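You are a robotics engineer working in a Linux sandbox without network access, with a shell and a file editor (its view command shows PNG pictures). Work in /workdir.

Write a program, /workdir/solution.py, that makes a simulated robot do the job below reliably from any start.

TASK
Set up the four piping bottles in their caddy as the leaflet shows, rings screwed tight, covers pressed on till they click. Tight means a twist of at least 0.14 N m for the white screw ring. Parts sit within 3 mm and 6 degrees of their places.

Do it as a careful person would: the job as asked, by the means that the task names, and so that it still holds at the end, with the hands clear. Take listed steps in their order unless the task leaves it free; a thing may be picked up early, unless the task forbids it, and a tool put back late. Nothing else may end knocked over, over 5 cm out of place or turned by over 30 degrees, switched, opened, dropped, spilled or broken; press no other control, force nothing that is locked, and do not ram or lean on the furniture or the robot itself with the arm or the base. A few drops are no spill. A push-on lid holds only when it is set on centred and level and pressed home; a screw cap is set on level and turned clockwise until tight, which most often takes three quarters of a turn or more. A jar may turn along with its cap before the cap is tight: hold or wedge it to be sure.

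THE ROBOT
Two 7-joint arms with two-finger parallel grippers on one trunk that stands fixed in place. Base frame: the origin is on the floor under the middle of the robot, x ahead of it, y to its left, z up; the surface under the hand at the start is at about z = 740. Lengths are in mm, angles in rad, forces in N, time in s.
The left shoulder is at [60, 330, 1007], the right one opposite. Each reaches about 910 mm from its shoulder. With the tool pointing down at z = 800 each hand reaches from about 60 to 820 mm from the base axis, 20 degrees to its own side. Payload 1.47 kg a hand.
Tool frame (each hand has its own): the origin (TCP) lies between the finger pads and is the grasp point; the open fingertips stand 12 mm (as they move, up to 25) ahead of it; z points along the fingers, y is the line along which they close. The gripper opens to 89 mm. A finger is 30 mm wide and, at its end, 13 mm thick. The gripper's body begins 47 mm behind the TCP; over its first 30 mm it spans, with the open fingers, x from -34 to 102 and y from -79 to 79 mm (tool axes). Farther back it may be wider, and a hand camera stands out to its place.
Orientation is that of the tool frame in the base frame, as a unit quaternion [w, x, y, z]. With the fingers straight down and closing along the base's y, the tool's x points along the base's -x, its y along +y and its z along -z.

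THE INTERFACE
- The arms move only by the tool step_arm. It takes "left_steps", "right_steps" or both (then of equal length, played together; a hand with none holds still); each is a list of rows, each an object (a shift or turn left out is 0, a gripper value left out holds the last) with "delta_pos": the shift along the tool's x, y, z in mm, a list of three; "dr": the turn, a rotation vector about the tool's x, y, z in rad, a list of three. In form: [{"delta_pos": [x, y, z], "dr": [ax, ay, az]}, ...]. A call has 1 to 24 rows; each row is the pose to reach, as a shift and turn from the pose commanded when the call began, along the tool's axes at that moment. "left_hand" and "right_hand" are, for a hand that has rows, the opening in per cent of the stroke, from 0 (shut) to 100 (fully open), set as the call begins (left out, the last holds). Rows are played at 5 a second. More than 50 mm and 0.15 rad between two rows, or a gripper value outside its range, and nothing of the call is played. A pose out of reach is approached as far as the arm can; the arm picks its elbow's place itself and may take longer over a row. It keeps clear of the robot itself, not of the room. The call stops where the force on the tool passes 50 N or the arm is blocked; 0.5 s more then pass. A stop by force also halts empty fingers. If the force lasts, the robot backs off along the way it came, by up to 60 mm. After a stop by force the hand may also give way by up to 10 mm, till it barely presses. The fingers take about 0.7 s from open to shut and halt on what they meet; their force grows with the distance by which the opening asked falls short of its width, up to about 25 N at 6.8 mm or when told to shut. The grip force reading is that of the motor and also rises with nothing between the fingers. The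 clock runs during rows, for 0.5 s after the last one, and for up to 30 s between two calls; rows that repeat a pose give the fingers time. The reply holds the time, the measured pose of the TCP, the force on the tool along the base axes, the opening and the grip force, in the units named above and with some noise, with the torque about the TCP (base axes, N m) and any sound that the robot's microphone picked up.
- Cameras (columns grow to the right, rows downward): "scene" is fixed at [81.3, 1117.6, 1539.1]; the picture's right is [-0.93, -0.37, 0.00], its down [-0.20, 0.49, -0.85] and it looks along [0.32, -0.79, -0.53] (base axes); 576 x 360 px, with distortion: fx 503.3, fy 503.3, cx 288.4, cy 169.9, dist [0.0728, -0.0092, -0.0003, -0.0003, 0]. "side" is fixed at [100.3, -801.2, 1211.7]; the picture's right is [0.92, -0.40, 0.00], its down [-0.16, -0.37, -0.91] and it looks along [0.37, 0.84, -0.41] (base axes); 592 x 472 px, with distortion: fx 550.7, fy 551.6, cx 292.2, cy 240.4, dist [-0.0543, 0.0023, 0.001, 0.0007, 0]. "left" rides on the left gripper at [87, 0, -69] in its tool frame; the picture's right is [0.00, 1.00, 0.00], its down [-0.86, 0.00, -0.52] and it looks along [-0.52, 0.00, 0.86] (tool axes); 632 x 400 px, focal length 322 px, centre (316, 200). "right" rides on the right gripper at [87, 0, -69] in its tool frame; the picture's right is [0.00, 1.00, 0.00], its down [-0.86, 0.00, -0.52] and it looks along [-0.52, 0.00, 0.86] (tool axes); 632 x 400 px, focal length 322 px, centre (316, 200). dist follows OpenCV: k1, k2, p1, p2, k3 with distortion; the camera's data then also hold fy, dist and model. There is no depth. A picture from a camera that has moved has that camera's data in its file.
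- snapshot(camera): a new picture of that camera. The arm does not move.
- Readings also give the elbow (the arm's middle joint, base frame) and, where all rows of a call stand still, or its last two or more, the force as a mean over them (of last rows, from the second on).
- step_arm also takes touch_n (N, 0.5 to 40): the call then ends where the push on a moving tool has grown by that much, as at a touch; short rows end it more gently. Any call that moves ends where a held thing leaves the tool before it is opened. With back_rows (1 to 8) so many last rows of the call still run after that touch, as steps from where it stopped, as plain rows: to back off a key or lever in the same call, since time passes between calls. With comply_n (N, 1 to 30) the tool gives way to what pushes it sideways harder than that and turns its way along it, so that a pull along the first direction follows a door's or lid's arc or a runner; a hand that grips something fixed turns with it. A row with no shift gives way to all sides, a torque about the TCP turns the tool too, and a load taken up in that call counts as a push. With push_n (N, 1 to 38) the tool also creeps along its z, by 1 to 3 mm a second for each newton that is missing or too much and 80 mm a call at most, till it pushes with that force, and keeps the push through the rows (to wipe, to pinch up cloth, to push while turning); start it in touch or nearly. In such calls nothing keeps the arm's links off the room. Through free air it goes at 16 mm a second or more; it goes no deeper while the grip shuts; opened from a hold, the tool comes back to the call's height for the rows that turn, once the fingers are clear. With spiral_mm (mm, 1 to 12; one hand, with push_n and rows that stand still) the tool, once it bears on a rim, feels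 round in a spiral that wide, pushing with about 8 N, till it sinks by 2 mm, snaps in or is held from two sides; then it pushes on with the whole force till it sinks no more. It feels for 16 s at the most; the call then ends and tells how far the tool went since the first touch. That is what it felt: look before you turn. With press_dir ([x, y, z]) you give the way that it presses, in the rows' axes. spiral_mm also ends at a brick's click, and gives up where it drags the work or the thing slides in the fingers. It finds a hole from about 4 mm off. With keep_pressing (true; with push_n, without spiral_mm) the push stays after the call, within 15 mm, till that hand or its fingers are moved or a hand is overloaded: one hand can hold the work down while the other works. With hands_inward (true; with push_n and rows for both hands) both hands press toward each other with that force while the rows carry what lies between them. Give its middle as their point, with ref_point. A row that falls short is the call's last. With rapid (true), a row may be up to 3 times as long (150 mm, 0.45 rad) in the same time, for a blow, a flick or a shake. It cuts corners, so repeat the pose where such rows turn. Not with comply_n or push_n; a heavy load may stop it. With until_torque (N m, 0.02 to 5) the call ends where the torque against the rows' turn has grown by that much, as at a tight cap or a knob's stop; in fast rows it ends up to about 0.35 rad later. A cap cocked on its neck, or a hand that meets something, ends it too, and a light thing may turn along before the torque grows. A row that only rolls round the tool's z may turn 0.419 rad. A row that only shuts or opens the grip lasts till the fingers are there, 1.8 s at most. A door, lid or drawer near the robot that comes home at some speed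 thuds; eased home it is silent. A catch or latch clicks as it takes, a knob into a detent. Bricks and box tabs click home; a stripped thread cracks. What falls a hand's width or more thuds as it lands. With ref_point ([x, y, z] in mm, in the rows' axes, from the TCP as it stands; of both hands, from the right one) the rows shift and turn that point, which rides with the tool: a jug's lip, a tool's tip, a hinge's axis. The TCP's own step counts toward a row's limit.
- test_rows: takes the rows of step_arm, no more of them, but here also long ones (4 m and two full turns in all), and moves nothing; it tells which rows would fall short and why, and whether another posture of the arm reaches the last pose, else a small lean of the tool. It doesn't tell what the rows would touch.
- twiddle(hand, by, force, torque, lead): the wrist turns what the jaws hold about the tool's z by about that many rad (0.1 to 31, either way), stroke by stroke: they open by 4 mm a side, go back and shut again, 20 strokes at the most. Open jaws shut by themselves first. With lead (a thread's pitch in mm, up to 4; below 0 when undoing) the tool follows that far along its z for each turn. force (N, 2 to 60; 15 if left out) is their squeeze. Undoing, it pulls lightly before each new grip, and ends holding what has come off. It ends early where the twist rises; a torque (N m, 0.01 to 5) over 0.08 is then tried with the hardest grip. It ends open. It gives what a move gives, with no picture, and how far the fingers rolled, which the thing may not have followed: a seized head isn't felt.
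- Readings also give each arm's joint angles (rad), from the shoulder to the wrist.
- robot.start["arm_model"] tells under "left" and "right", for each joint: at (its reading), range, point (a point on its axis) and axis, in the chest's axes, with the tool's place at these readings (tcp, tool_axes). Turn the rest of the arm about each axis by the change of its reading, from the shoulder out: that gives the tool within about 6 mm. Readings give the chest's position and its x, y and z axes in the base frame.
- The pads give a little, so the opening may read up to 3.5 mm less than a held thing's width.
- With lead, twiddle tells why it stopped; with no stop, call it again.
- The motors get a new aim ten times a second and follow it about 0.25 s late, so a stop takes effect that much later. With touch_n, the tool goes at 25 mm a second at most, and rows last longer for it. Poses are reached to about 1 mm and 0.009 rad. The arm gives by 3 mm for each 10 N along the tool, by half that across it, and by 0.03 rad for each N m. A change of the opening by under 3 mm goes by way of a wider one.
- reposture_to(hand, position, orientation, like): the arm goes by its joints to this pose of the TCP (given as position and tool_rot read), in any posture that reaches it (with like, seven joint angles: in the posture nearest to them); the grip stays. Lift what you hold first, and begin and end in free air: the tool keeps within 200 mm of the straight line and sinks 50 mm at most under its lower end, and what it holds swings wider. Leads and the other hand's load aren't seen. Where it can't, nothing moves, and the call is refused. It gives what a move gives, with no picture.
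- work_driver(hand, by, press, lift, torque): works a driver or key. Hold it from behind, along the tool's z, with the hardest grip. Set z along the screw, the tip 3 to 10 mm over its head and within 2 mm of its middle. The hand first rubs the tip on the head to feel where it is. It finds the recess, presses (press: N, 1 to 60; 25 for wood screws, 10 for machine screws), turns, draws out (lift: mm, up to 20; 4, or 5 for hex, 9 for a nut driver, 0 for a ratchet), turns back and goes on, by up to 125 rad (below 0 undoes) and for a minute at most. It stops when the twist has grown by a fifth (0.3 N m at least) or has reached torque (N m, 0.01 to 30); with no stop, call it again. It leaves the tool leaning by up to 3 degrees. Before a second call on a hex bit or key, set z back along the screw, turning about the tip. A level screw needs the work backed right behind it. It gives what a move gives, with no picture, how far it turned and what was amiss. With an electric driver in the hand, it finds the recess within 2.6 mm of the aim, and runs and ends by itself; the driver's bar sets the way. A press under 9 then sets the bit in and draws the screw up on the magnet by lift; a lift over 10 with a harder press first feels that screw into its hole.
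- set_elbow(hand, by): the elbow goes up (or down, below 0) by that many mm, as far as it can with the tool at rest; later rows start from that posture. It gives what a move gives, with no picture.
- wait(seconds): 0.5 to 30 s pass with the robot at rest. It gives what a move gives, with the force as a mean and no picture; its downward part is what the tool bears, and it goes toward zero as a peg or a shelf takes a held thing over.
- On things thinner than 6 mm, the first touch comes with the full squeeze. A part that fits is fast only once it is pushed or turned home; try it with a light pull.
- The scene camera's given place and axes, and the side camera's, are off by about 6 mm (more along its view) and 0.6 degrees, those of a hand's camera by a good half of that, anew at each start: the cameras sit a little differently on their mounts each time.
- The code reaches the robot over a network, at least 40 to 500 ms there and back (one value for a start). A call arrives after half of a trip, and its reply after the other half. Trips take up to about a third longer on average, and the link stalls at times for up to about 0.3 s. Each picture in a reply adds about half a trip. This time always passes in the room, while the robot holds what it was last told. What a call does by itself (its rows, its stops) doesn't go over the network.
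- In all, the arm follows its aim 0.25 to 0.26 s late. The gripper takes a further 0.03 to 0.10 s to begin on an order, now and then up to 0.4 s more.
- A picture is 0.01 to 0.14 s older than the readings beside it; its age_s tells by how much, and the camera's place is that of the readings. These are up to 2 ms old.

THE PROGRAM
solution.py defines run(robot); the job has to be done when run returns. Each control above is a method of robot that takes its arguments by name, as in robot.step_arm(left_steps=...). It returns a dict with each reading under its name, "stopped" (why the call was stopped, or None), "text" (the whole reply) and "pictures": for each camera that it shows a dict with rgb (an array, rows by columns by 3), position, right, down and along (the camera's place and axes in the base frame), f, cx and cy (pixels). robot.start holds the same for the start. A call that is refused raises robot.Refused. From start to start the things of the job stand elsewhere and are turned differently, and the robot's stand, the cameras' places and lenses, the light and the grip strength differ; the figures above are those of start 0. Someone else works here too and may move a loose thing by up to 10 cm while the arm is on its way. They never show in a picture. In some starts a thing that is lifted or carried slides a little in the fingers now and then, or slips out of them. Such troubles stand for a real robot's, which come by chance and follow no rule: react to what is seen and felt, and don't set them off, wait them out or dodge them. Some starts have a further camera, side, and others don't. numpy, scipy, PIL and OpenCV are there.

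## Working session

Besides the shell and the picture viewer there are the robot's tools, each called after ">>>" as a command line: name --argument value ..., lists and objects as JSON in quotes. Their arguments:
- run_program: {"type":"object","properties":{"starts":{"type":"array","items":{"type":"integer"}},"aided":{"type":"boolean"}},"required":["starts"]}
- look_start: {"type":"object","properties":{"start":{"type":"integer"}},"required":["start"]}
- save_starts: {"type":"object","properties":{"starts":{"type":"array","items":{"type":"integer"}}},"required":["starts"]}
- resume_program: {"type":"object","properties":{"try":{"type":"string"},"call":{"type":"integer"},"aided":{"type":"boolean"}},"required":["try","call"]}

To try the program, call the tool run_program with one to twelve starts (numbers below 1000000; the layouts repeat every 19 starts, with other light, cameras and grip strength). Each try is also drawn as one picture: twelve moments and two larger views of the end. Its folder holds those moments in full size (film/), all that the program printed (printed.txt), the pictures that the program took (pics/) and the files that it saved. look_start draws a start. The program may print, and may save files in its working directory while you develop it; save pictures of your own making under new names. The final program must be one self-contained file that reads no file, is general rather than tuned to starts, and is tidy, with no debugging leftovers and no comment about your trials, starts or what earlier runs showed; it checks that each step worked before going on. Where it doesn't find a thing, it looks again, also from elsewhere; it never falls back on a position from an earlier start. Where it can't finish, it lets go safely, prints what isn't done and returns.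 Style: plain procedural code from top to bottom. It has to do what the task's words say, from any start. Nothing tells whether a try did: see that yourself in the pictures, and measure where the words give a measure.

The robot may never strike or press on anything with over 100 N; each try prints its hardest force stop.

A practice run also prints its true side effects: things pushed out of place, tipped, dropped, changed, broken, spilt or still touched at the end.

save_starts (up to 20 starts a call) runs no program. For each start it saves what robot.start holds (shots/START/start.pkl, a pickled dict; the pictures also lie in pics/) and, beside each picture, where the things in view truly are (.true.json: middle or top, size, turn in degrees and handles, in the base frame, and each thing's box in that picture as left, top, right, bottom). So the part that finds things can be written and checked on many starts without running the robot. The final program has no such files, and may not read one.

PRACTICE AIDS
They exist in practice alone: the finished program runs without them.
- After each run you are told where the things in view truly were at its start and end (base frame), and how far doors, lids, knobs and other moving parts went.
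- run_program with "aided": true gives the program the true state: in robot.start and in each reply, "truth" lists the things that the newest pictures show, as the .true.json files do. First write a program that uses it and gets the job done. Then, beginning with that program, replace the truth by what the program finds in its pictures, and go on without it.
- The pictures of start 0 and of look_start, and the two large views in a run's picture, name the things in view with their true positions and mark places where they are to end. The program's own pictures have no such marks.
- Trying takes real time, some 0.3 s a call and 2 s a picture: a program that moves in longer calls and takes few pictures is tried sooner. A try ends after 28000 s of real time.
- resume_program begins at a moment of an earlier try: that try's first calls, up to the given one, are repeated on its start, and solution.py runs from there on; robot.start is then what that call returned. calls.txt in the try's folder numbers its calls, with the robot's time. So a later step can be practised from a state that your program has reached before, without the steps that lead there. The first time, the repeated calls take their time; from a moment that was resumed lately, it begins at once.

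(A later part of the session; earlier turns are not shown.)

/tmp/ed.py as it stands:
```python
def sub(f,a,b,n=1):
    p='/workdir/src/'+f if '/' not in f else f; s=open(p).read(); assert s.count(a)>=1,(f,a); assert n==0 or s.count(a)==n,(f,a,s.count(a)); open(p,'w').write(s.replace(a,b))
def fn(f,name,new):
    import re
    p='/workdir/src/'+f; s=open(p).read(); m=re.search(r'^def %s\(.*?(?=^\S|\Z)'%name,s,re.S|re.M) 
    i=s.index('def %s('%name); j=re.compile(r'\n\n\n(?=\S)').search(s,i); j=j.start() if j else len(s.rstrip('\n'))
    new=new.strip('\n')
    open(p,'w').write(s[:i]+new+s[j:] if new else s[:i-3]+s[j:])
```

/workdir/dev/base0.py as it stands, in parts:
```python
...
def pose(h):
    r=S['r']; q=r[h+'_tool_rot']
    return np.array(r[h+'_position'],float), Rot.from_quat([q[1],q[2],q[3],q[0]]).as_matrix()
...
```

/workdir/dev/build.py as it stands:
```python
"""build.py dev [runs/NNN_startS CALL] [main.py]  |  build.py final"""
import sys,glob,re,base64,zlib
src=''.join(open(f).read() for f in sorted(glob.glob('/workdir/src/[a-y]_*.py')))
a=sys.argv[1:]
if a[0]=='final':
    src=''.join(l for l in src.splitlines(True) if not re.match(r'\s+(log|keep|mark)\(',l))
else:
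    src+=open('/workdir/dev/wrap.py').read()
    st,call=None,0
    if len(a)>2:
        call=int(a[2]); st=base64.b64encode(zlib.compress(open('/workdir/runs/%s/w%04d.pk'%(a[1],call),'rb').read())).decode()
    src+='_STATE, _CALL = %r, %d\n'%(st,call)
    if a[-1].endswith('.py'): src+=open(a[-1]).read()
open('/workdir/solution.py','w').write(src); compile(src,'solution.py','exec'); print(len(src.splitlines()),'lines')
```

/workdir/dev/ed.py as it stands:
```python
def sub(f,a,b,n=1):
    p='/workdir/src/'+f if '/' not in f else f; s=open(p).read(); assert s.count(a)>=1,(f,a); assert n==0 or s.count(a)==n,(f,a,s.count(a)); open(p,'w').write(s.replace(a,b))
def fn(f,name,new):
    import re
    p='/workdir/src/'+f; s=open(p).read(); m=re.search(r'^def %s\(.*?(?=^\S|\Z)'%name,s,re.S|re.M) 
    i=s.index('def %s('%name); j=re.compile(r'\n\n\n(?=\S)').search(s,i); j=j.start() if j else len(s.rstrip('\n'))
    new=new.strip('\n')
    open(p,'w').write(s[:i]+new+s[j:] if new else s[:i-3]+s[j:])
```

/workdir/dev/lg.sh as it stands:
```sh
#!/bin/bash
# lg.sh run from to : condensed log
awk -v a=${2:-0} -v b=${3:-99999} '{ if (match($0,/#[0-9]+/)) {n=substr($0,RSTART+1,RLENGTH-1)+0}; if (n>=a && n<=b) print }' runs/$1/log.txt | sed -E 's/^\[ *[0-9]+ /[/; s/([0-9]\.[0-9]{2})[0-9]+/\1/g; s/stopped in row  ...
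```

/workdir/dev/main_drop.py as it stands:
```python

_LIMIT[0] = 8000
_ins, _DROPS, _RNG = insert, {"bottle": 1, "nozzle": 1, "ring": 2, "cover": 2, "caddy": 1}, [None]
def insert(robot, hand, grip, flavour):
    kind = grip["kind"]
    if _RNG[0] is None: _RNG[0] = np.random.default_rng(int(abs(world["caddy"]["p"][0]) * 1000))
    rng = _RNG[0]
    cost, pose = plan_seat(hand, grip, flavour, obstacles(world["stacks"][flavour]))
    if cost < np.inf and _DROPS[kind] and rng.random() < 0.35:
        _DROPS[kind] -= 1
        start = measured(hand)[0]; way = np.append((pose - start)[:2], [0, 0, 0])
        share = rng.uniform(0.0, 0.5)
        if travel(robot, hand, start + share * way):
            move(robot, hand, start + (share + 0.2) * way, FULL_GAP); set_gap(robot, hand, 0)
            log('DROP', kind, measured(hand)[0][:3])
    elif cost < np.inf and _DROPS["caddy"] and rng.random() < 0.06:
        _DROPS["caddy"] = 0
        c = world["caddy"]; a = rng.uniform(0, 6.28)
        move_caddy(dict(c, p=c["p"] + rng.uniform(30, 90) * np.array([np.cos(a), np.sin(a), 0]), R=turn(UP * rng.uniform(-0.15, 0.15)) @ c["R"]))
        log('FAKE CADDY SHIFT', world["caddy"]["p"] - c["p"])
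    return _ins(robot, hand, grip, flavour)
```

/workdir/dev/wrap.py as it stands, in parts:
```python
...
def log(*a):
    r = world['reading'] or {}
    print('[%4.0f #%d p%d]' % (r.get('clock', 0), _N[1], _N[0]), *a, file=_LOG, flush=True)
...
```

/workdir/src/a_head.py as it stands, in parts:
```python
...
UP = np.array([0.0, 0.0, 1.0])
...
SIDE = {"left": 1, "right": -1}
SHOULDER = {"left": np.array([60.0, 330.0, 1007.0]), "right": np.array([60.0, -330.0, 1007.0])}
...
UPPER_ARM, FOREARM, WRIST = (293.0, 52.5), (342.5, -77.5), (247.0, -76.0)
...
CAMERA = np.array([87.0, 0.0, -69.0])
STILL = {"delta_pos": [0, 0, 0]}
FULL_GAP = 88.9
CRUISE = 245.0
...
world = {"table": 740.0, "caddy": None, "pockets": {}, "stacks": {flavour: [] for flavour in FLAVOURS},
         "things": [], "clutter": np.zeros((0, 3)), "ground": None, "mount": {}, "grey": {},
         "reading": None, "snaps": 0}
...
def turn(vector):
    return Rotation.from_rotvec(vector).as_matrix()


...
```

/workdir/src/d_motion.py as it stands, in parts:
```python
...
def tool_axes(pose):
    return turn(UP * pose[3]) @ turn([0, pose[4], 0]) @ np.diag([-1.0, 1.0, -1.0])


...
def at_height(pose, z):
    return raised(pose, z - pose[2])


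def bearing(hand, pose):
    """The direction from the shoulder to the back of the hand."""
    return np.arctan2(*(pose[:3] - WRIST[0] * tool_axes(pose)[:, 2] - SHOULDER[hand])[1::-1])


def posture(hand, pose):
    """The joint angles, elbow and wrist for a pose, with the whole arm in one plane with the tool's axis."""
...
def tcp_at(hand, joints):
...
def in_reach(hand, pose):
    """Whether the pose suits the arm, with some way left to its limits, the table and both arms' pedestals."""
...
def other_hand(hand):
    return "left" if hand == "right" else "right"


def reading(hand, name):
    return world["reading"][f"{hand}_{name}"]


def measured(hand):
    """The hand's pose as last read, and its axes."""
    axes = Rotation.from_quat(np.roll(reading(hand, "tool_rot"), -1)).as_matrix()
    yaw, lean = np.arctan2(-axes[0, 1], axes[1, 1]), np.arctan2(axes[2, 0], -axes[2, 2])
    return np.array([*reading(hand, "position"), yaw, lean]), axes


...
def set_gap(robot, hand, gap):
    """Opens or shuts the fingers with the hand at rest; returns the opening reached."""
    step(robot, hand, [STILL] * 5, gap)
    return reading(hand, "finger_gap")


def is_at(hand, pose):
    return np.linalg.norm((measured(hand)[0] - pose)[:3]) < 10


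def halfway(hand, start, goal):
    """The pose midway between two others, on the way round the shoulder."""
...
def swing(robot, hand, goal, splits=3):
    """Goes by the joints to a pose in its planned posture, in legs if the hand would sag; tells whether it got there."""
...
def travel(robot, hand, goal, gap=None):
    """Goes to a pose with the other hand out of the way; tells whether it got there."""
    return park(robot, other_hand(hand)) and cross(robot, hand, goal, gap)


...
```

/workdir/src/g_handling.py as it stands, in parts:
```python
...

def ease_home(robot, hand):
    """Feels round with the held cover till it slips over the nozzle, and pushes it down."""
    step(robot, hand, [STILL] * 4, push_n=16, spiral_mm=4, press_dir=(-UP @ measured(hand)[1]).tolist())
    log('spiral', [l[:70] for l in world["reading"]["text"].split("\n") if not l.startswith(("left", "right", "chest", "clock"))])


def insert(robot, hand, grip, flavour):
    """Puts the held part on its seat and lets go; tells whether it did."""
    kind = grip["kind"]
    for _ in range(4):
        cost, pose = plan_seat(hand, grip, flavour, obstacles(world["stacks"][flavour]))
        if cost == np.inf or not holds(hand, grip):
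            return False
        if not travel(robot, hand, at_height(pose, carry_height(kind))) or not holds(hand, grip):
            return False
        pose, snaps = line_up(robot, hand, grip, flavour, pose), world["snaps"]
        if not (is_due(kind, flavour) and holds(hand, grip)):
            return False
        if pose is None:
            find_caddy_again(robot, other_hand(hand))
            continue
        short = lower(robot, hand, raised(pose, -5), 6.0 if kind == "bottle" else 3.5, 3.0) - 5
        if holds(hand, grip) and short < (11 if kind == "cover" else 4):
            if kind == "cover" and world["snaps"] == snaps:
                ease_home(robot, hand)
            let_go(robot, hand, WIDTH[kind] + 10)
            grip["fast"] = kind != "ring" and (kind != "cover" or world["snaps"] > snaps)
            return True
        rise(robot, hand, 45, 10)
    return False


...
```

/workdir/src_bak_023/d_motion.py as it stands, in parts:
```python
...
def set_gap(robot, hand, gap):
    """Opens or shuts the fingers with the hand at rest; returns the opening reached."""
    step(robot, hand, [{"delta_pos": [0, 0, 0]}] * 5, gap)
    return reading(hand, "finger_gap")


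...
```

```bash
cd /workdir; cat > /tmp/e.py <<'E'
exec(open('/workdir/dev/ed.py').read())
fn('g_handling.py','ease_home','')
sub('g_handling.py','''            if kind == "cover" and world["snaps"] == snaps:
                ease_home(robot, hand)
''','')
sub('d_motion.py','[STILL] * 5','[{"delta_pos": [0, 0, 0]}] * 5')
sub('a_head.py','STILL = {"delta_pos": [0, 0, 0]}\n','')
E
python3 /tmp/e.py; for r in 98 100 106; do echo == $r; awk '/=====/{k=$5" "$6; c[k]++; if(c[k]>1) printf "%s %s | ", $3, k}' <(sed -E 's/^\[ *[0-9]+ /[ x /' runs/025_start$r/log.txt); echo; done; W=170 dev/lg.sh 025_start100 640 900 | grep -E 'round|survey|plan|put down|closed|====|sweep' | cut -c1-170; grep -h -E "sweep|swept" runs/025_*/log.txt | cut -c1-200; grep -h -c -E "out of reach" runs/025_*/moves.txt | tr '\n' ' '; grep -h refused runs/025_*/log.txt | cut -c1-250 | head
```

```text
== 98
#109 ===== bottle | #142 ===== bottle | #179 ===== bottle | #242 ===== nozzle | #266 ===== nozzle | #299 ===== nozzle | #335 ===== nozzle | #368 ===== nozzle | #398 ===== nozzle | #432 ===== nozzle | #520 ===== ring | #552 ===== tighten | #567 ===== ring | #602 ===== tighten | #614 ===== ring | #651 ===== tighten | #705 ===== cover | #742 ===== cover | #776 ===== cover | 
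== 100
#111 ===== bottle | #141 ===== bottle | #173 ===== bottle | #239 ===== nozzle | #252 ===== nozzle | #281 ===== nozzle | #318 ===== nozzle | #391 ===== ring | #428 ===== tighten | #443 ===== ring | #477 ===== tighten | #491 ===== ring | #524 ===== tighten | #570 ===== cover | #602 ===== cover | #635 ===== cover | #653 ===== cover | #748 ===== cover | #788 ===== cover | #818 ===== cover | 
== 106
#106 ===== bottle | #136 ===== bottle | #174 ===== bottle | #254 ===== bottle | #289 ===== bottle | #362 ===== nozzle | #393 ===== nozzle | #426 ===== nozzle | #511 ===== ring | #542 ===== tighten | #557 ===== ring | #595 ===== tighten | #610 ===== ring | #638 ===== tighten | #684 ===== cover | #718 ===== cover | #750 ===== cover | 
[#642 p158] round [720.3 -89.4 753.7] [cUpi0.74(719,-89,756)]
[#642 p158] plan (right, array([717. , -87.9, 774.7, 330. , -8.6]), 48.0, 24.0, False, room 30.0)
[#651 p159] closed 24.0 28.0 [-0. -0.4 -0. ] [0.4, -0.1, 0.2]
[#653 p159] ===== cover pistachio real 2378 cpu 187
[#660 p162] round [718.9 -89. 755.6] []
[#712 p186] survey [cLpi0.58(698,-317,752)]
[#718 p189] round [ 698. -317.2 752.1] [cLpi0.57(698,-317,752)]
[#718 p189] plan (right, array([ 686.4, -311.3, 771.3, 334.1, -25.8]), 32.0, 24.0, False, room 3.6)
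[#732 p190] closed 24.0 27.8 [-0.2 0.4 -0.1] [0.3, -0.6, -0.2]
[#735 p191] put down [ 589.5 -119.9 777.3 -56.2 64.1] [-0.5 1.4 1. 1.2 0. 1.4 -2. ]
[#738 p191] put down [ 613.3 -145.7 777.3 -59.4 64.1] [-0.5 1.4 1. 1.1 0. 1.5 -2. ]
[#738 p191] put down [ 637.2 -171.4 777.3 -62.5 64.1] [-0.5 1.4 1. 1. 0. 1.5 -2. ]
[#738 p191] put down [ 611.5 -196.7 777.3 -64.2 64.1] [-0.7 1.4 1. 1.2 0. 1.4 -2. ]
[#738 p191] put down [ 588.6 -145.5 777.3 -58.5 64.1] [-0.6 1.4 1. 1.3 0. 1.4 -2. ]
[#738 p191] put down [ 612.2 -164.5 780.8 -36.2 -26.1] [ 1.1 0.7 -0.7 2. 0. 0.4 -2. ]
[#748 p191] ===== cover pistachio real 2725 cpu 289
[#757 p194] round [ 624.2 -175.1 756.6] [cLpi0.58(623,-174,751)]
[#757 p194] plan (right, array([ 612.1, -166. , 769.4, 322.4, -25.8]), 48.0, 24.0, False, room 27.1)
[#768 p195] closed 24.5 28.1 [ 0.3 -0.8 -0.6] [-0.1, 0.2, 0.0]
[#771 p196] put down [ 583.9 -112.8 772.7 -56.2 64.4] [-0.5 1.4 1. 1.3 0. 1.4 -2. ]
[#776 p196] put down [ 608.2 -138.3 772.7 -59.4 64.4] [-0.5 1.4 1. 1.2 0. 1.4 -2. ]
[#776 p196] put down [ 632.5 -163.8 772.7 -62.5 64.4] [-0.5 1.4 1. 1. 0. 1.5 -2. ]
[#776 p196] put down [ 607.1 -189. 772.7 -64.2 64.4] [-0.7 1.4 1. 1.3 0. 1.4 -2. ]
[#776 p196] put down [ 583.4 -138.2 772.7 -58.5 64.4] [-0.6 1.4 1. 1.3 0. 1.4 -2. ]
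[#776 p196] put down [ 615.3 -167.6 773. -36.2 -26. ] [ 1. 0.7 -0.7 2. 0. 0.4 -2. ]
[#788 p196] ===== cover pistachio real 2837 cpu 316
[#797 p199] round [ 625.1 -174.9 756.6] [cLpi0.58(625,-175,751)]
[#797 p199] plan (right, array([ 614.1, -166.8, 770. , 323.7, -25.8]), 48.0, 24.0, False, room 27.6)
[#808 p200] closed 23.6 27.5 [ 0.5 -0.2 -0.1] [-0.3, -0.9, -0.5]
[#811 p201] put down [ 585.2 -114.4 773.7 -56.2 64.4] [-0.5 1.4 1. 1.2 0. 1.4 -2. ]
[#816 p201] put down [ 609.4 -140. 773.7 -59.4 64.4] [-0.5 1.4 1. 1.1 0. 1.4 -2. ]
[#816 p201] put down [ 633.5 -165.5 773.7 -62.5 64.4] [-0.5 1.4 1. 1. 0. 1.5 -2. ]
[#816 p201] put down [ 608.1 -190.7 773.7 -64.2 64.4] [-0.7 1.4 1. 1.3 0. 1.4 -2. ]
[#816 p201] put down [ 584.6 -139.8 773.7 -58.5 64.4] [-0.6 1.4 1. 1.3 0. 1.4 -2. ]
[#816 p201] put down [ 614.7 -166.9 773.7 -36.2 -26.1] [ 1. 0.7 -0.7 2. 0. 0.4 -2. ]
[#818 p201] ===== cover pistachio real 2932 cpu 340
[#825 p204] round [ 594.9 -135.5 756.6] [cUpi0.73(534,-98,756)]
[#831 p207] round [533.6 -98.1 756.1] [cUpi0.74(534,-98,755)]
[#831 p207] plan (right, array([534.1, -97.9, 774.5, 210. , 0. ]), 48.0, 24.0, False, room 28.5)
[#841 p208] closed 24.4 28.1 [0.4 0.1 0.1] [-0.6, 0.1, 0.2]
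[#858 p211] ===== end real 3051 cpu 348
[ 577 #287 p81] sweep ('left', array([ 413.5, -162.7,  766.7,  450. ,    0. ]), array([-65.,   0.,   0.,   0.,   0.]))
[ 630 #298 p81] swept [-64.6   0.7   0.3   0.    0. ] None
0 0 0 0 0 0 0 0 0 0 0 0 [1836 #737 p191] refused 1 right [ 618.8 -163.1  960.   -33.    41.7] from [ 644.6 -209.8  959.9  -34.3   19.2] : it found no way there; nothing moved
[1838 #738 p191] refused 0 right [ 618.8 -163.1  960.   -33.    41.7] from [ 631.1 -186.3  959.9  -26.3   30.2] : it found no way there; nothing moved
[1838 #738 p191] refused 2 right [ 622.6 -165.8  960.   -30.    47.1] from [ 631.1 -186.3  959.9  -26.3   30.2] : it found no way there; nothing moved
[1838 #738 p191] refused 1 right [ 626.9 -176.   960.   -19.6   38.7] from [ 631.1 -186.3  959.9  -26.3   30.2] : it found no way there; nothing moved
[1838 #738 p191] refused 0 right [ 629.  -181.1  960.   -16.1   34.4] from [ 631.1 -186.3  959.9  -26.3   30.2] : it found no way there; nothing moved
[1838 #738 p191] refused 2 right [ 634.2 -178.9  960.   -31.8   47.1] from [ 631.1 -186.3  959.9  -26.3   30.2] : it found no way there; nothing moved
[1838 #738 p191] refused 1 right [ 632.6 -182.6  960.   -20.5   38.7] from [ 631.1 -186.3  959.9  -26.3   30.2] : it found no way there; nothing moved
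[1838 #738 p191] refused 0 right [ 631.9 -184.5  960.   -16.5   34.4] from [ 631.1 -186.3  959.9  -26.3   30.2] : it found no way there; nothing moved
[1838 #738 p191] refused 2 right [ 621.3 -191.6  960.   -32.2   47.1] from [ 631.1 -186.3  959.9  -26.3   30.2] : it found no way there; nothing moved
[1838 #738 p191] refused 1 right [ 626.2 -188.9  960.   -20.6   38.7] from [ 631.1 -186.3  959.9  -26.3   30.2] : it found no way there; nothing moved
```

```bash
cd /workdir; cat > /tmp/t.py <<'E'
exec(open('/workdir/dev/lib.py').read())
rng=np.random.default_rng(1)
def rnd(hand,leans):
    while True:
        p=np.array([rng.uniform(200,760),rng.uniform(-550,550),960,rng.uniform(-np.pi,np.pi),rng.choice(leans)])
        if in_reach(hand,p) and in_reach(hand,at_height(p,775)): return p
def legs(hand,start,goal,splits=3):
    sag=min(start[2],goal[2])-tcp_at(hand,(posture(hand,goal)[0]+posture(hand,start)[0])/2)[2]
    if sag<12 or not splits: return [(goal,sag)]
    h=halfway(hand,start,goal); return legs(hand,start,h,splits-1)+legs(hand,h,goal,splits-1)
for name,l1,l2 in (('upright',[0,.15,-.15,.3,-.3,-.45],[0,.15,-.3]),('righting',[-.45,-.12,0],[1.12,1.17]),('back',[1.12],[0,.2,-.25])):
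    bad=0; sags=[]; n=[]
    for k in range(300):
        hand=('left','right')[k%2]; a,b=rnd(hand,l1),rnd(hand,l2); L=legs(hand,a,b)
        j=[posture(hand,g)[0] for g,_ in L]
        bad+=any(q[3]<0.5 or abs(q[6])>3.1 for q in j); sags.append(max(s for _,s in L)); n.append(len(L))
    print(name,'unreachable legs',bad,'sag',np.percentile(sags,[50,95,100]),'legs',np.mean(n))
E
python3 /tmp/t.py; cat > /tmp/e.py <<'E'
exec(open('/workdir/dev/ed.py').read())
fn('d_motion.py','halfway','''def halfway(hand, start, goal):
    """A pose within reach midway between two others, on the way round the shoulder."""
    ways = [complex(*(pose[:3] - SHOULDER[hand])[:2]) for pose in (start, goal)]
    angle, z, lean = np.angle(ways).mean(), max(start[2], goal[2]), (start[4] + goal[4]) / 2
    turns = [SIDE[hand] * (pose[3] - bearing(hand, pose)) % (2 * np.pi) for pose in (start, goal)]
    poses = [np.array([*(SHOULDER[hand] + turn(UP * angle) @ (radius, 0, 0))[:2], z, angle + SIDE[hand] * np.mean(turns), lean])
             for radius in np.linspace(np.abs(ways).mean(), 400, 10)]
    return next((pose for pose in poses if in_reach(hand, pose)), poses[0])
''')
E
python3 /tmp/e.py; python3 /tmp/t.py
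```

```text
upright unreachable legs 3 sag [-6.73  9.9  19.8 ] legs 1.22
righting unreachable legs 12 sag [ 10.83  82.32 135.78] legs 3.5233333333333334
back unreachable legs 8 sag [  8.75  77.96 130.45] legs 3.25
upright unreachable legs 0 sag [-6.73  9.71 19.8 ] legs 1.22
righting unreachable legs 0 sag [ 10.83  82.32 135.78] legs 3.5033333333333334
back unreachable legs 0 sag [  8.7   77.96 130.45] legs 3.2333333333333334
```

```bash
cd /workdir; cat > /tmp/t2.py <<'E'
exec(open('/tmp/t.py').read().split("for name,l1")[0])
import collections
D=collections.defaultdict(list)
for k in range(1500):
    hand=('left','right')[k%2]; a=rnd(hand,[-.45,-.12]); t=rng.choice([0.4,0.9,1.4,1.9,-1.9,-1.4,-0.9,-0.4])
    s=np.array([rng.uniform(250,700),rng.uniform(-450,450),960]); b=np.array([*s,np.arctan2(*(s-SHOULDER[hand])[1::-1])+SIDE[hand]*t,1.14])
    if not(in_reach(hand,b) and in_reach(hand,at_height(b,777))) or abs(posture(hand,b)[0][6]-posture(hand,at_height(b,777))[0][6])>1: continue
    L=legs(hand,a,b); D[t].append((max(s for _,s in L),len(L),posture(hand,b)[0][6]))
for t in sorted(D): v=np.array(D[t]); print(t,len(v),'sag',np.percentile(v[:,0],[50,90,100]),'legs %.1f'%v[:,1].mean(),'j7',v[:,2].min().round(1),v[:,2].max().round(1))
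E
python3 /tmp/t2.py
```

```text
-1.9 104 sag [  8.63  64.66 145.9 ] legs 3.1 j7 1.5 1.7
-1.4 61 sag [17.33 72.82 92.25] legs 3.3 j7 1.7 1.8
-0.9 71 sag [ 18.07  69.55 124.77] legs 3.8 j7 2.0 2.1
-0.4 39 sag [ 6.17 16.66 37.12] legs 2.9 j7 2.5 2.6
0.4 58 sag [ 7.77 17.82 74.64] legs 3.2 j7 -2.6 -2.5
0.9 71 sag [15.14 58.31 96.42] legs 3.6 j7 -2.1 -2.0
1.4 111 sag [ 11.53  72.08 126.52] legs 3.3 j7 -1.9 -1.7
1.9 149 sag [ 13.5   68.49 147.96] legs 3.6 j7 -1.6 -1.5
```

```bash
cd /workdir; cat > /tmp/t3.py <<'E'
exec(open('/tmp/t.py').read().split("for name,l1")[0])
def tool_at(hand, joints):
    angles = joints * np.resize([-SIDE[hand], 1], 7)
    place, frame = SHOULDER[hand], np.eye(3)
    for order, turns, link in (("ZYZ", angles[:3], UPPER_ARM), ("Y", angles[3], FOREARM), ("ZY", angles[4:6], WRIST)):
        frame = frame @ Rotation.from_euler(order, turns).as_matrix()
        place = place + frame[:, [2, 0]] @ link
    return place, frame @ turn(UP * (angles[6] + np.pi))
def ik(hand,p,R,q):
    def e(q):
        a,b=tool_at(hand,q); return np.append((p-a)/300,Rotation.from_matrix(R@b.T).as_rotvec())
    for _ in range(30):
        r=e(q)
        if np.linalg.norm(r)<2e-3: return q
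        J=np.array([(r-e(q+1e-5*d))/1e-5 for d in np.eye(7)]).T
        q=q+J.T@np.linalg.solve(J@J.T+2e-3*np.eye(6),r)*min(1,.25/np.linalg.norm(r)); q[3]=np.clip(q[3],.45,3.5)
    return None
a=rnd('left',[.3]); print(tool_at('left',posture('left',a)[0])[1]-tool_axes(a))
out=[]
for k in range(700):
    hand=('left','right')[k%2]; a=rnd(hand,[-.45,-.12]); t=rng.choice([0.4,0.9,1.4,1.9,-1.9,-1.4,-0.9,-0.4])
    s=np.array([rng.uniform(250,700),rng.uniform(-450,450),960]); b=np.array([*s,np.arctan2(*(s-SHOULDER[hand])[1::-1])+SIDE[hand]*t,1.14])
    if not(in_reach(hand,b) and in_reach(hand,at_height(b,777))) or abs(posture(hand,b)[0][6]-posture(hand,at_height(b,777))[0][6])>1: continue
    q0,q1=posture(hand,a)[0],posture(hand,b)[0]
    sag=max(960-tool_at(hand,(q0+q1)/2)[0][2],0); n=1+int(np.sqrt(sag/10)); Q=[q0]; miss=0; near=1e9
    for q in np.linspace(q0,q1,n+1)[1:-1]:
        p,R=tool_at(hand,q); p[2]=max(p[2],960); r=ik(hand,p,R,q)
        if r is None: miss+=1
        else: Q.append(r)
    Q.append(q1); P=np.array([tool_at(hand,u+(v-u)*s)[0] for u,v in zip(Q,Q[1:]) for s in (.25,.5,.75)])
    out.append((sag,n,miss,960-P[:,2].min(),np.linalg.norm((P-SHOULDER[hand])[:,:2],axis=1).min(),np.linalg.norm((P-SHOULDER[other_hand(hand)])[:,:2],axis=1).min()))
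out=np.array(out); print(len(out)); print(np.percentile(out,[0,5,50,90,97,100],axis=0))
E
python3 /tmp/t3.py
```

```text
[[-0.  0.  0.]
 [ 0.  0.  0.]
 [-0.  0. -0.]]
319
[[   0.      1.      0.   -138.55  189.8   262.58]
 [   0.      1.      0.    -83.65  241.98  332.15]
 [  72.01    3.      0.      9.65  402.53  565.58]
 [ 180.96    5.      0.     22.6   547.92  776.52]
 [ 239.91    5.      0.     32.15  616.48  867.15]
 [ 318.17    6.      1.     76.67  718.01  962.22]]
```

```bash
cd /workdir; cat > /tmp/e.py <<'E'
exec(open('/workdir/dev/ed.py').read())
fn('d_motion.py','halfway','')
fn('d_motion.py','tcp_at','''def tool_at(hand, joints):
    """The place and axes of the tool at these joint angles."""
    angles = joints * np.resize([-SIDE[hand], 1], 7)
    place, frame = SHOULDER[hand], np.eye(3)
    for order, turns, link in (("ZYZ", angles[:3], UPPER_ARM), ("Y", angles[3], FOREARM), ("ZY", angles[4:6], WRIST)):
        frame = frame @ Rotation.from_euler(order, turns).as_matrix()
        place = place + frame[:, [2, 0]] @ link
    return place, frame @ turn(UP * (angles[6] + np.pi))
''')
fn('d_motion.py','swing','''def swing(robot, hand, goal):
    """Goes by the joints to a pose in its planned posture, in legs if the hand would sag; tells whether it got there."""
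    end, level = posture(hand, goal)[0], min(measured(hand)[0][2], goal[2])
    for fewest in (1, 3):
        start = reading(hand, "joint angles")
        sag = max(0, level - min(tool_at(hand, joints)[0][2] for joints in np.linspace(start, end, 9)))
        for joints in np.linspace(start, end, 1 + fewest + int(np.sqrt(sag / 10)))[1:]:
            place, axes = tool_at(hand, joints)
            try:
                world["reading"] = robot.reposture_to(
                    hand=hand, position=[*place[:2].tolist(), float(max(place[2], level))],
                    orientation=np.roll(Rotation.from_matrix(axes).as_quat(), 1).tolist(), like=joints.tolist())
            except robot.Refused:
                log('refused', fewest, hand, goal * [1, 1, 1, 57.3, 57.3], place, joints, _tb.format_exc()[-260:].strip().split("Refused")[-1])
                continue
            if world["reading"]["stopped"]:
                log('swing stopped', world["reading"]["stopped"])
                return False
        if is_at(hand, goal):
            return True
    return False
''')
E
python3 /tmp/e.py; cat > dev/main_swing.py <<'E'
def _MAIN(robot):
    world["reading"] = robot.start
    rng = np.random.default_rng(int(robot.start["left_position"][0] * 10)); ok = n = 0; worst = 0
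    for hand in SIDE:
        for k in range(40):
            while True:
                s = np.array([rng.uniform(250, 720), rng.uniform(-450, 450), 1010])
                if k % 2: p = np.array([*s, np.arctan2(*(s - SHOULDER[hand])[1::-1]) + SIDE[hand] * rng.choice([0.4, 0.9, 1.4, 1.9, -1.9, -1.4, -0.9, -0.4]), 1.14 * (k % 4 == 1)])
                else: p = np.array([*s, rng.uniform(-3.2, 3.2), rng.choice([-.45, -.12, 0, .3])])
                if in_reach(hand, p) and in_reach(hand, at_height(p, 777)): break
            r = travel(robot, hand, p); ok += r; n += 1
            d = np.abs(np.array(reading(hand, "joint angles")) - posture(hand, p)[0]).max(); worst = max(worst, d)
            log(hand, r, p * [1, 1, 1, 57.3, 57.3], '%.2f' % d)
    print(ok, 'of', n, 'worst joint', worst, 'refused', open('log.txt').read().count('refused'))
E
python3 dev/build.py dev dev/main_swing.py
```

```text
1731 lines
```

>>> run_program --starts '[0,94]'

```text
start 0: the program ran to its end; ended at 382 s after 186 calls; force stops 0; side effects: none; picture: runs/029_start0/film.png
truly, at the start (base frame, mm): bottle caddy middle [404.0, 111.0, 761.0], turned 89.0 degrees; toffee bottle middle [638.0, -55.0, 798.0], turned -138.0 degrees; steel star nozzle middle [665.0, -273.0, 748.0], turned -171.0 degrees; chocolate bottle middle [418.0, 433.0, 798.0], turned -113.0 degrees; steel star nozzle middle [438.0, -309.0, 760.0], turned 25.0 degrees; raspberry bottle middle [642.0, 140.0, 798.0], turned 156.0 degrees; steel star nozzle middle [325.0, -17.0, 756.0], turned 9.0 degrees; pistachio bottle middle [350.0, 327.0, 798.0], turned 94.0 degrees; steel star nozzle middle [567.0, 22.0, 756.0], turned 61.0 degrees; white screw ring middle [362.0, -95.0, 749.0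], turned 80.0 degrees; orange tip cover middle [439.0, -90.0, 757.0], turned -10.0 degrees; white screw ring middle [486.0, -18.0, 749.0], turned -172.0 degrees; brown tip cover middle [665.0, -188.0, 757.0], turned -26.0 degrees; white screw ring middle [447.0, -377.0, 749.0], turned -179.0 degrees; pink tip cover middle [592.0, -378.0, 757.0], turned -92.0 degrees; white screw ring middle [569.0, -77.0, 749.0], turned -115.0 degrees
truly, at the end (base frame, mm): bottle caddy middle [404.0, 111.0, 761.0], turned 89.0 degrees; toffee bottle middle [638.0, -55.0, 798.0], turned -138.0 degrees; steel star nozzle middle [665.0, -273.0, 748.0], turned -171.0 degrees; chocolate bottle middle [418.0, 433.0, 798.0], turned -113.0 degrees; steel star nozzle middle [438.0, -309.0, 760.0], turned 25.0 degrees; raspberry bottle middle [642.0, 140.0, 798.0], turned 156.0 degrees; steel star nozzle middle [325.0, -17.0, 756.0], turned 9.0 degrees; pistachio bottle middle [350.0, 327.0, 798.0], turned 94.0 degrees; steel star nozzle middle [567.0, 22.0, 756.0], turned 61.0 degrees; white screw ring middle [362.0, -95.0, 749.0], turned 80.0 degrees; orange tip cover middle [439.0, -90.0, 757.0], turned -10.0 degrees; white screw ring middle [486.0, -18.0, 749.0], turned -172.0 degrees; brown tip cover middle [665.0, -188.0, 757.0], turned -26.0 degrees; white screw ring middle [447.0, -377.0, 749.0], turned -179.0 degrees; pink tip cover middle [592.0, -378.0, 757.0], turned -92.0 degrees; white screw ring middle [569.0, -77.0, 749.0], turned -115.0 degrees
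80 of 80 worst joint 0.2916772899900568 refused 0

start 94: the program ran to its end; ended at 343 s after 146 calls; force stops 0; side effects: none; picture: runs/029_start94/film.png
truly, at the start (base frame, mm): bottle caddy middle [272.0, 15.0, 761.0], turned 91.0 degrees; toffee bottle middle [392.0, 271.0, 798.0], turned -77.0 degrees; steel star nozzle middle [419.0, -12.0, 756.0], turned -5.0 degrees; chocolate bottle middle [503.0, 304.0, 798.0], turned -71.0 degrees; steel star nozzle middle [346.0, -212.0, 748.0], turned -177.0 degrees; raspberry bottle middle [434.0, 74.0, 798.0], turned -150.0 degrees; steel star nozzle middle [540.0, 125.0, 756.0], turned -112.0 degrees; pistachio bottle middle [304.0, 277.0, 798.0], turned -81.0 degrees; steel star nozzle middle [228.0, -381.0, 756.0], turned -9.0 degrees; white screw ring middle [591.0, -104.0, 749.0], turned -45.0 degrees; orange tip cover middle [596.0, -398.0, 757.0], turned -172.0 degrees; white screw ring middle [597.0, -267.0, 749.0], turned 174.0 degrees; brown tip cover middle [225.0, -185.0, 757.0], turned -90.0 degrees; white screw ring middle [253.0, -480.0, 749.0], turned 61.0 degrees; pink tip cover middle [533.0, -114.0, 757.0], turned 8.0 degrees; white screw ring middle [446.0, -115.0, 749.0], turned -152.0 degrees
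truly, at the end (base frame, mm): bottle caddy middle [272.0, 15.0, 761.0], turned 91.0 degrees; toffee bottle middle [392.0, 271.0, 798.0], turned -77.0 degrees; steel star nozzle middle [419.0, -12.0, 756.0], turned -5.0 degrees; chocolate bottle middle [503.0, 304.0, 798.0], turned -71.0 degrees; steel star nozzle middle [346.0, -212.0, 748.0], turned -177.0 degrees; raspberry bottle middle [434.0, 74.0, 798.0], turned -150.0 degrees; steel star nozzle middle [540.0, 125.0, 756.0], turned -112.0 degrees; pistachio bottle middle [304.0, 277.0, 798.0], turned -81.0 degrees; steel star nozzle middle [228.0, -381.0, 756.0], turned -9.0 degrees; white screw ring middle [591.0, -104.0, 749.0], turned -45.0 degrees; orange tip cover middle [596.0, -398.0, 757.0], turned -172.0 degrees; white screw ring middle [597.0, -267.0, 749.0], turned 174.0 degrees; brown tip cover middle [225.0, -185.0, 757.0], turned -90.0 degrees; white screw ring middle [253.0, -480.0, 749.0], turned 61.0 degrees; pink tip cover middle [533.0, -114.0, 757.0], turned 8.0 degrees; white screw ring middle [446.0, -115.0, 749.0], turned -152.0 degrees
79 of 80 worst joint 0.4919934920884884 refused 5
```

```bash
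cd /workdir; grep -B1 -A1 -E 'refused|False' runs/029_start94/log.txt | cut -c1-230; python3 - <<'E'
import re,numpy as np
for r in ('029_start0','029_start94'):
    z=[float(re.search(r'\[([^\]]*)\] F',l)[1].split()[2]) for l in open('/workdir/runs/%s/moves.txt'%r)]
    print(min(z))
E
```

```text
[  46 #22 p0] left True [ 459.6 -248.9 1010.    68.1   17.2] 0.05
[  46 #22 p0] refused 1 left [ 365.3   21.8 1010.   -68.2   65.3] [ 449.4 -167.1  929.1] [ 0.9  0.9  0.1  0.9 -0.   1.6 -0.2] : it found no way there; nothing moved
[  46 #22 p0] refused 1 left [ 365.3   21.8 1010.   -68.2   65.3] [436.2 -80.7 909.8] [ 1.   0.9 -0.2  0.9 -0.   1.9  0.7] : it found no way there; nothing moved
[  51 #24 p0] left True [ 365.3   21.8 1010.   -68.2   65.3] 0.04
--
[  79 #33 p0] left True [ 463.6  445.6 1010.    -6.9   65.3] 0.01
[  80 #34 p0] refused 1 left [ 715.2  222.3 1010.   -91.3   -6.9] [636.5 331.4 938.5] [ 0.1  0.8 -0.2  0.9  0.   1.8  1.9] : it found no way there; nothing moved
[  82 #35 p0] left True [ 715.2  222.3 1010.   -91.3   -6.9] 0.01
--
[  89 #37 p0] left True [ 555.7  373.5 1010.  -102.6    0. ] 0.04
[  89 #37 p0] refused 1 left [ 342.1  104.  1010.  -118.9   65.3] [ 342.1  104.  1010. ] [-0.6 -1.2  1.4  2.2 -0.   1.4  1.6] : it found no way there; nothing moved
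[  92 #39 p0] refused 3 left [ 342.1  104.  1010.  -118.9   65.3] [ 342.1  104.  1010. ] [-0.6 -1.2  1.4  2.2 -0.   1.4  1.6] : it found no way there; nothing moved
[  92 #39 p0] left False [ 342.1  104.  1010.  -118.9   65.3] 0.49
[  96 #40 p0] left True [ 642.3  314.9 1010.   133.3   17.2] 0.03
1008.9
1008.9
```

```bash
cd /workdir; sed -i 's/"bottle": 1, "nozzle": 1, "ring": 2, "cover": 2, "caddy": 1/"bottle": 1, "nozzle": 1, "ring": 1, "cover": 1, "caddy": 0/; s/rng.random() < 0.35/rng.random() < 0.5/' dev/main_drop.py; python3 dev/build.py dev dev/main_drop.py; rm -rf runs/0[01]*/s*.pkl runs/0[01]*/pics
```

```text
1738 lines
```

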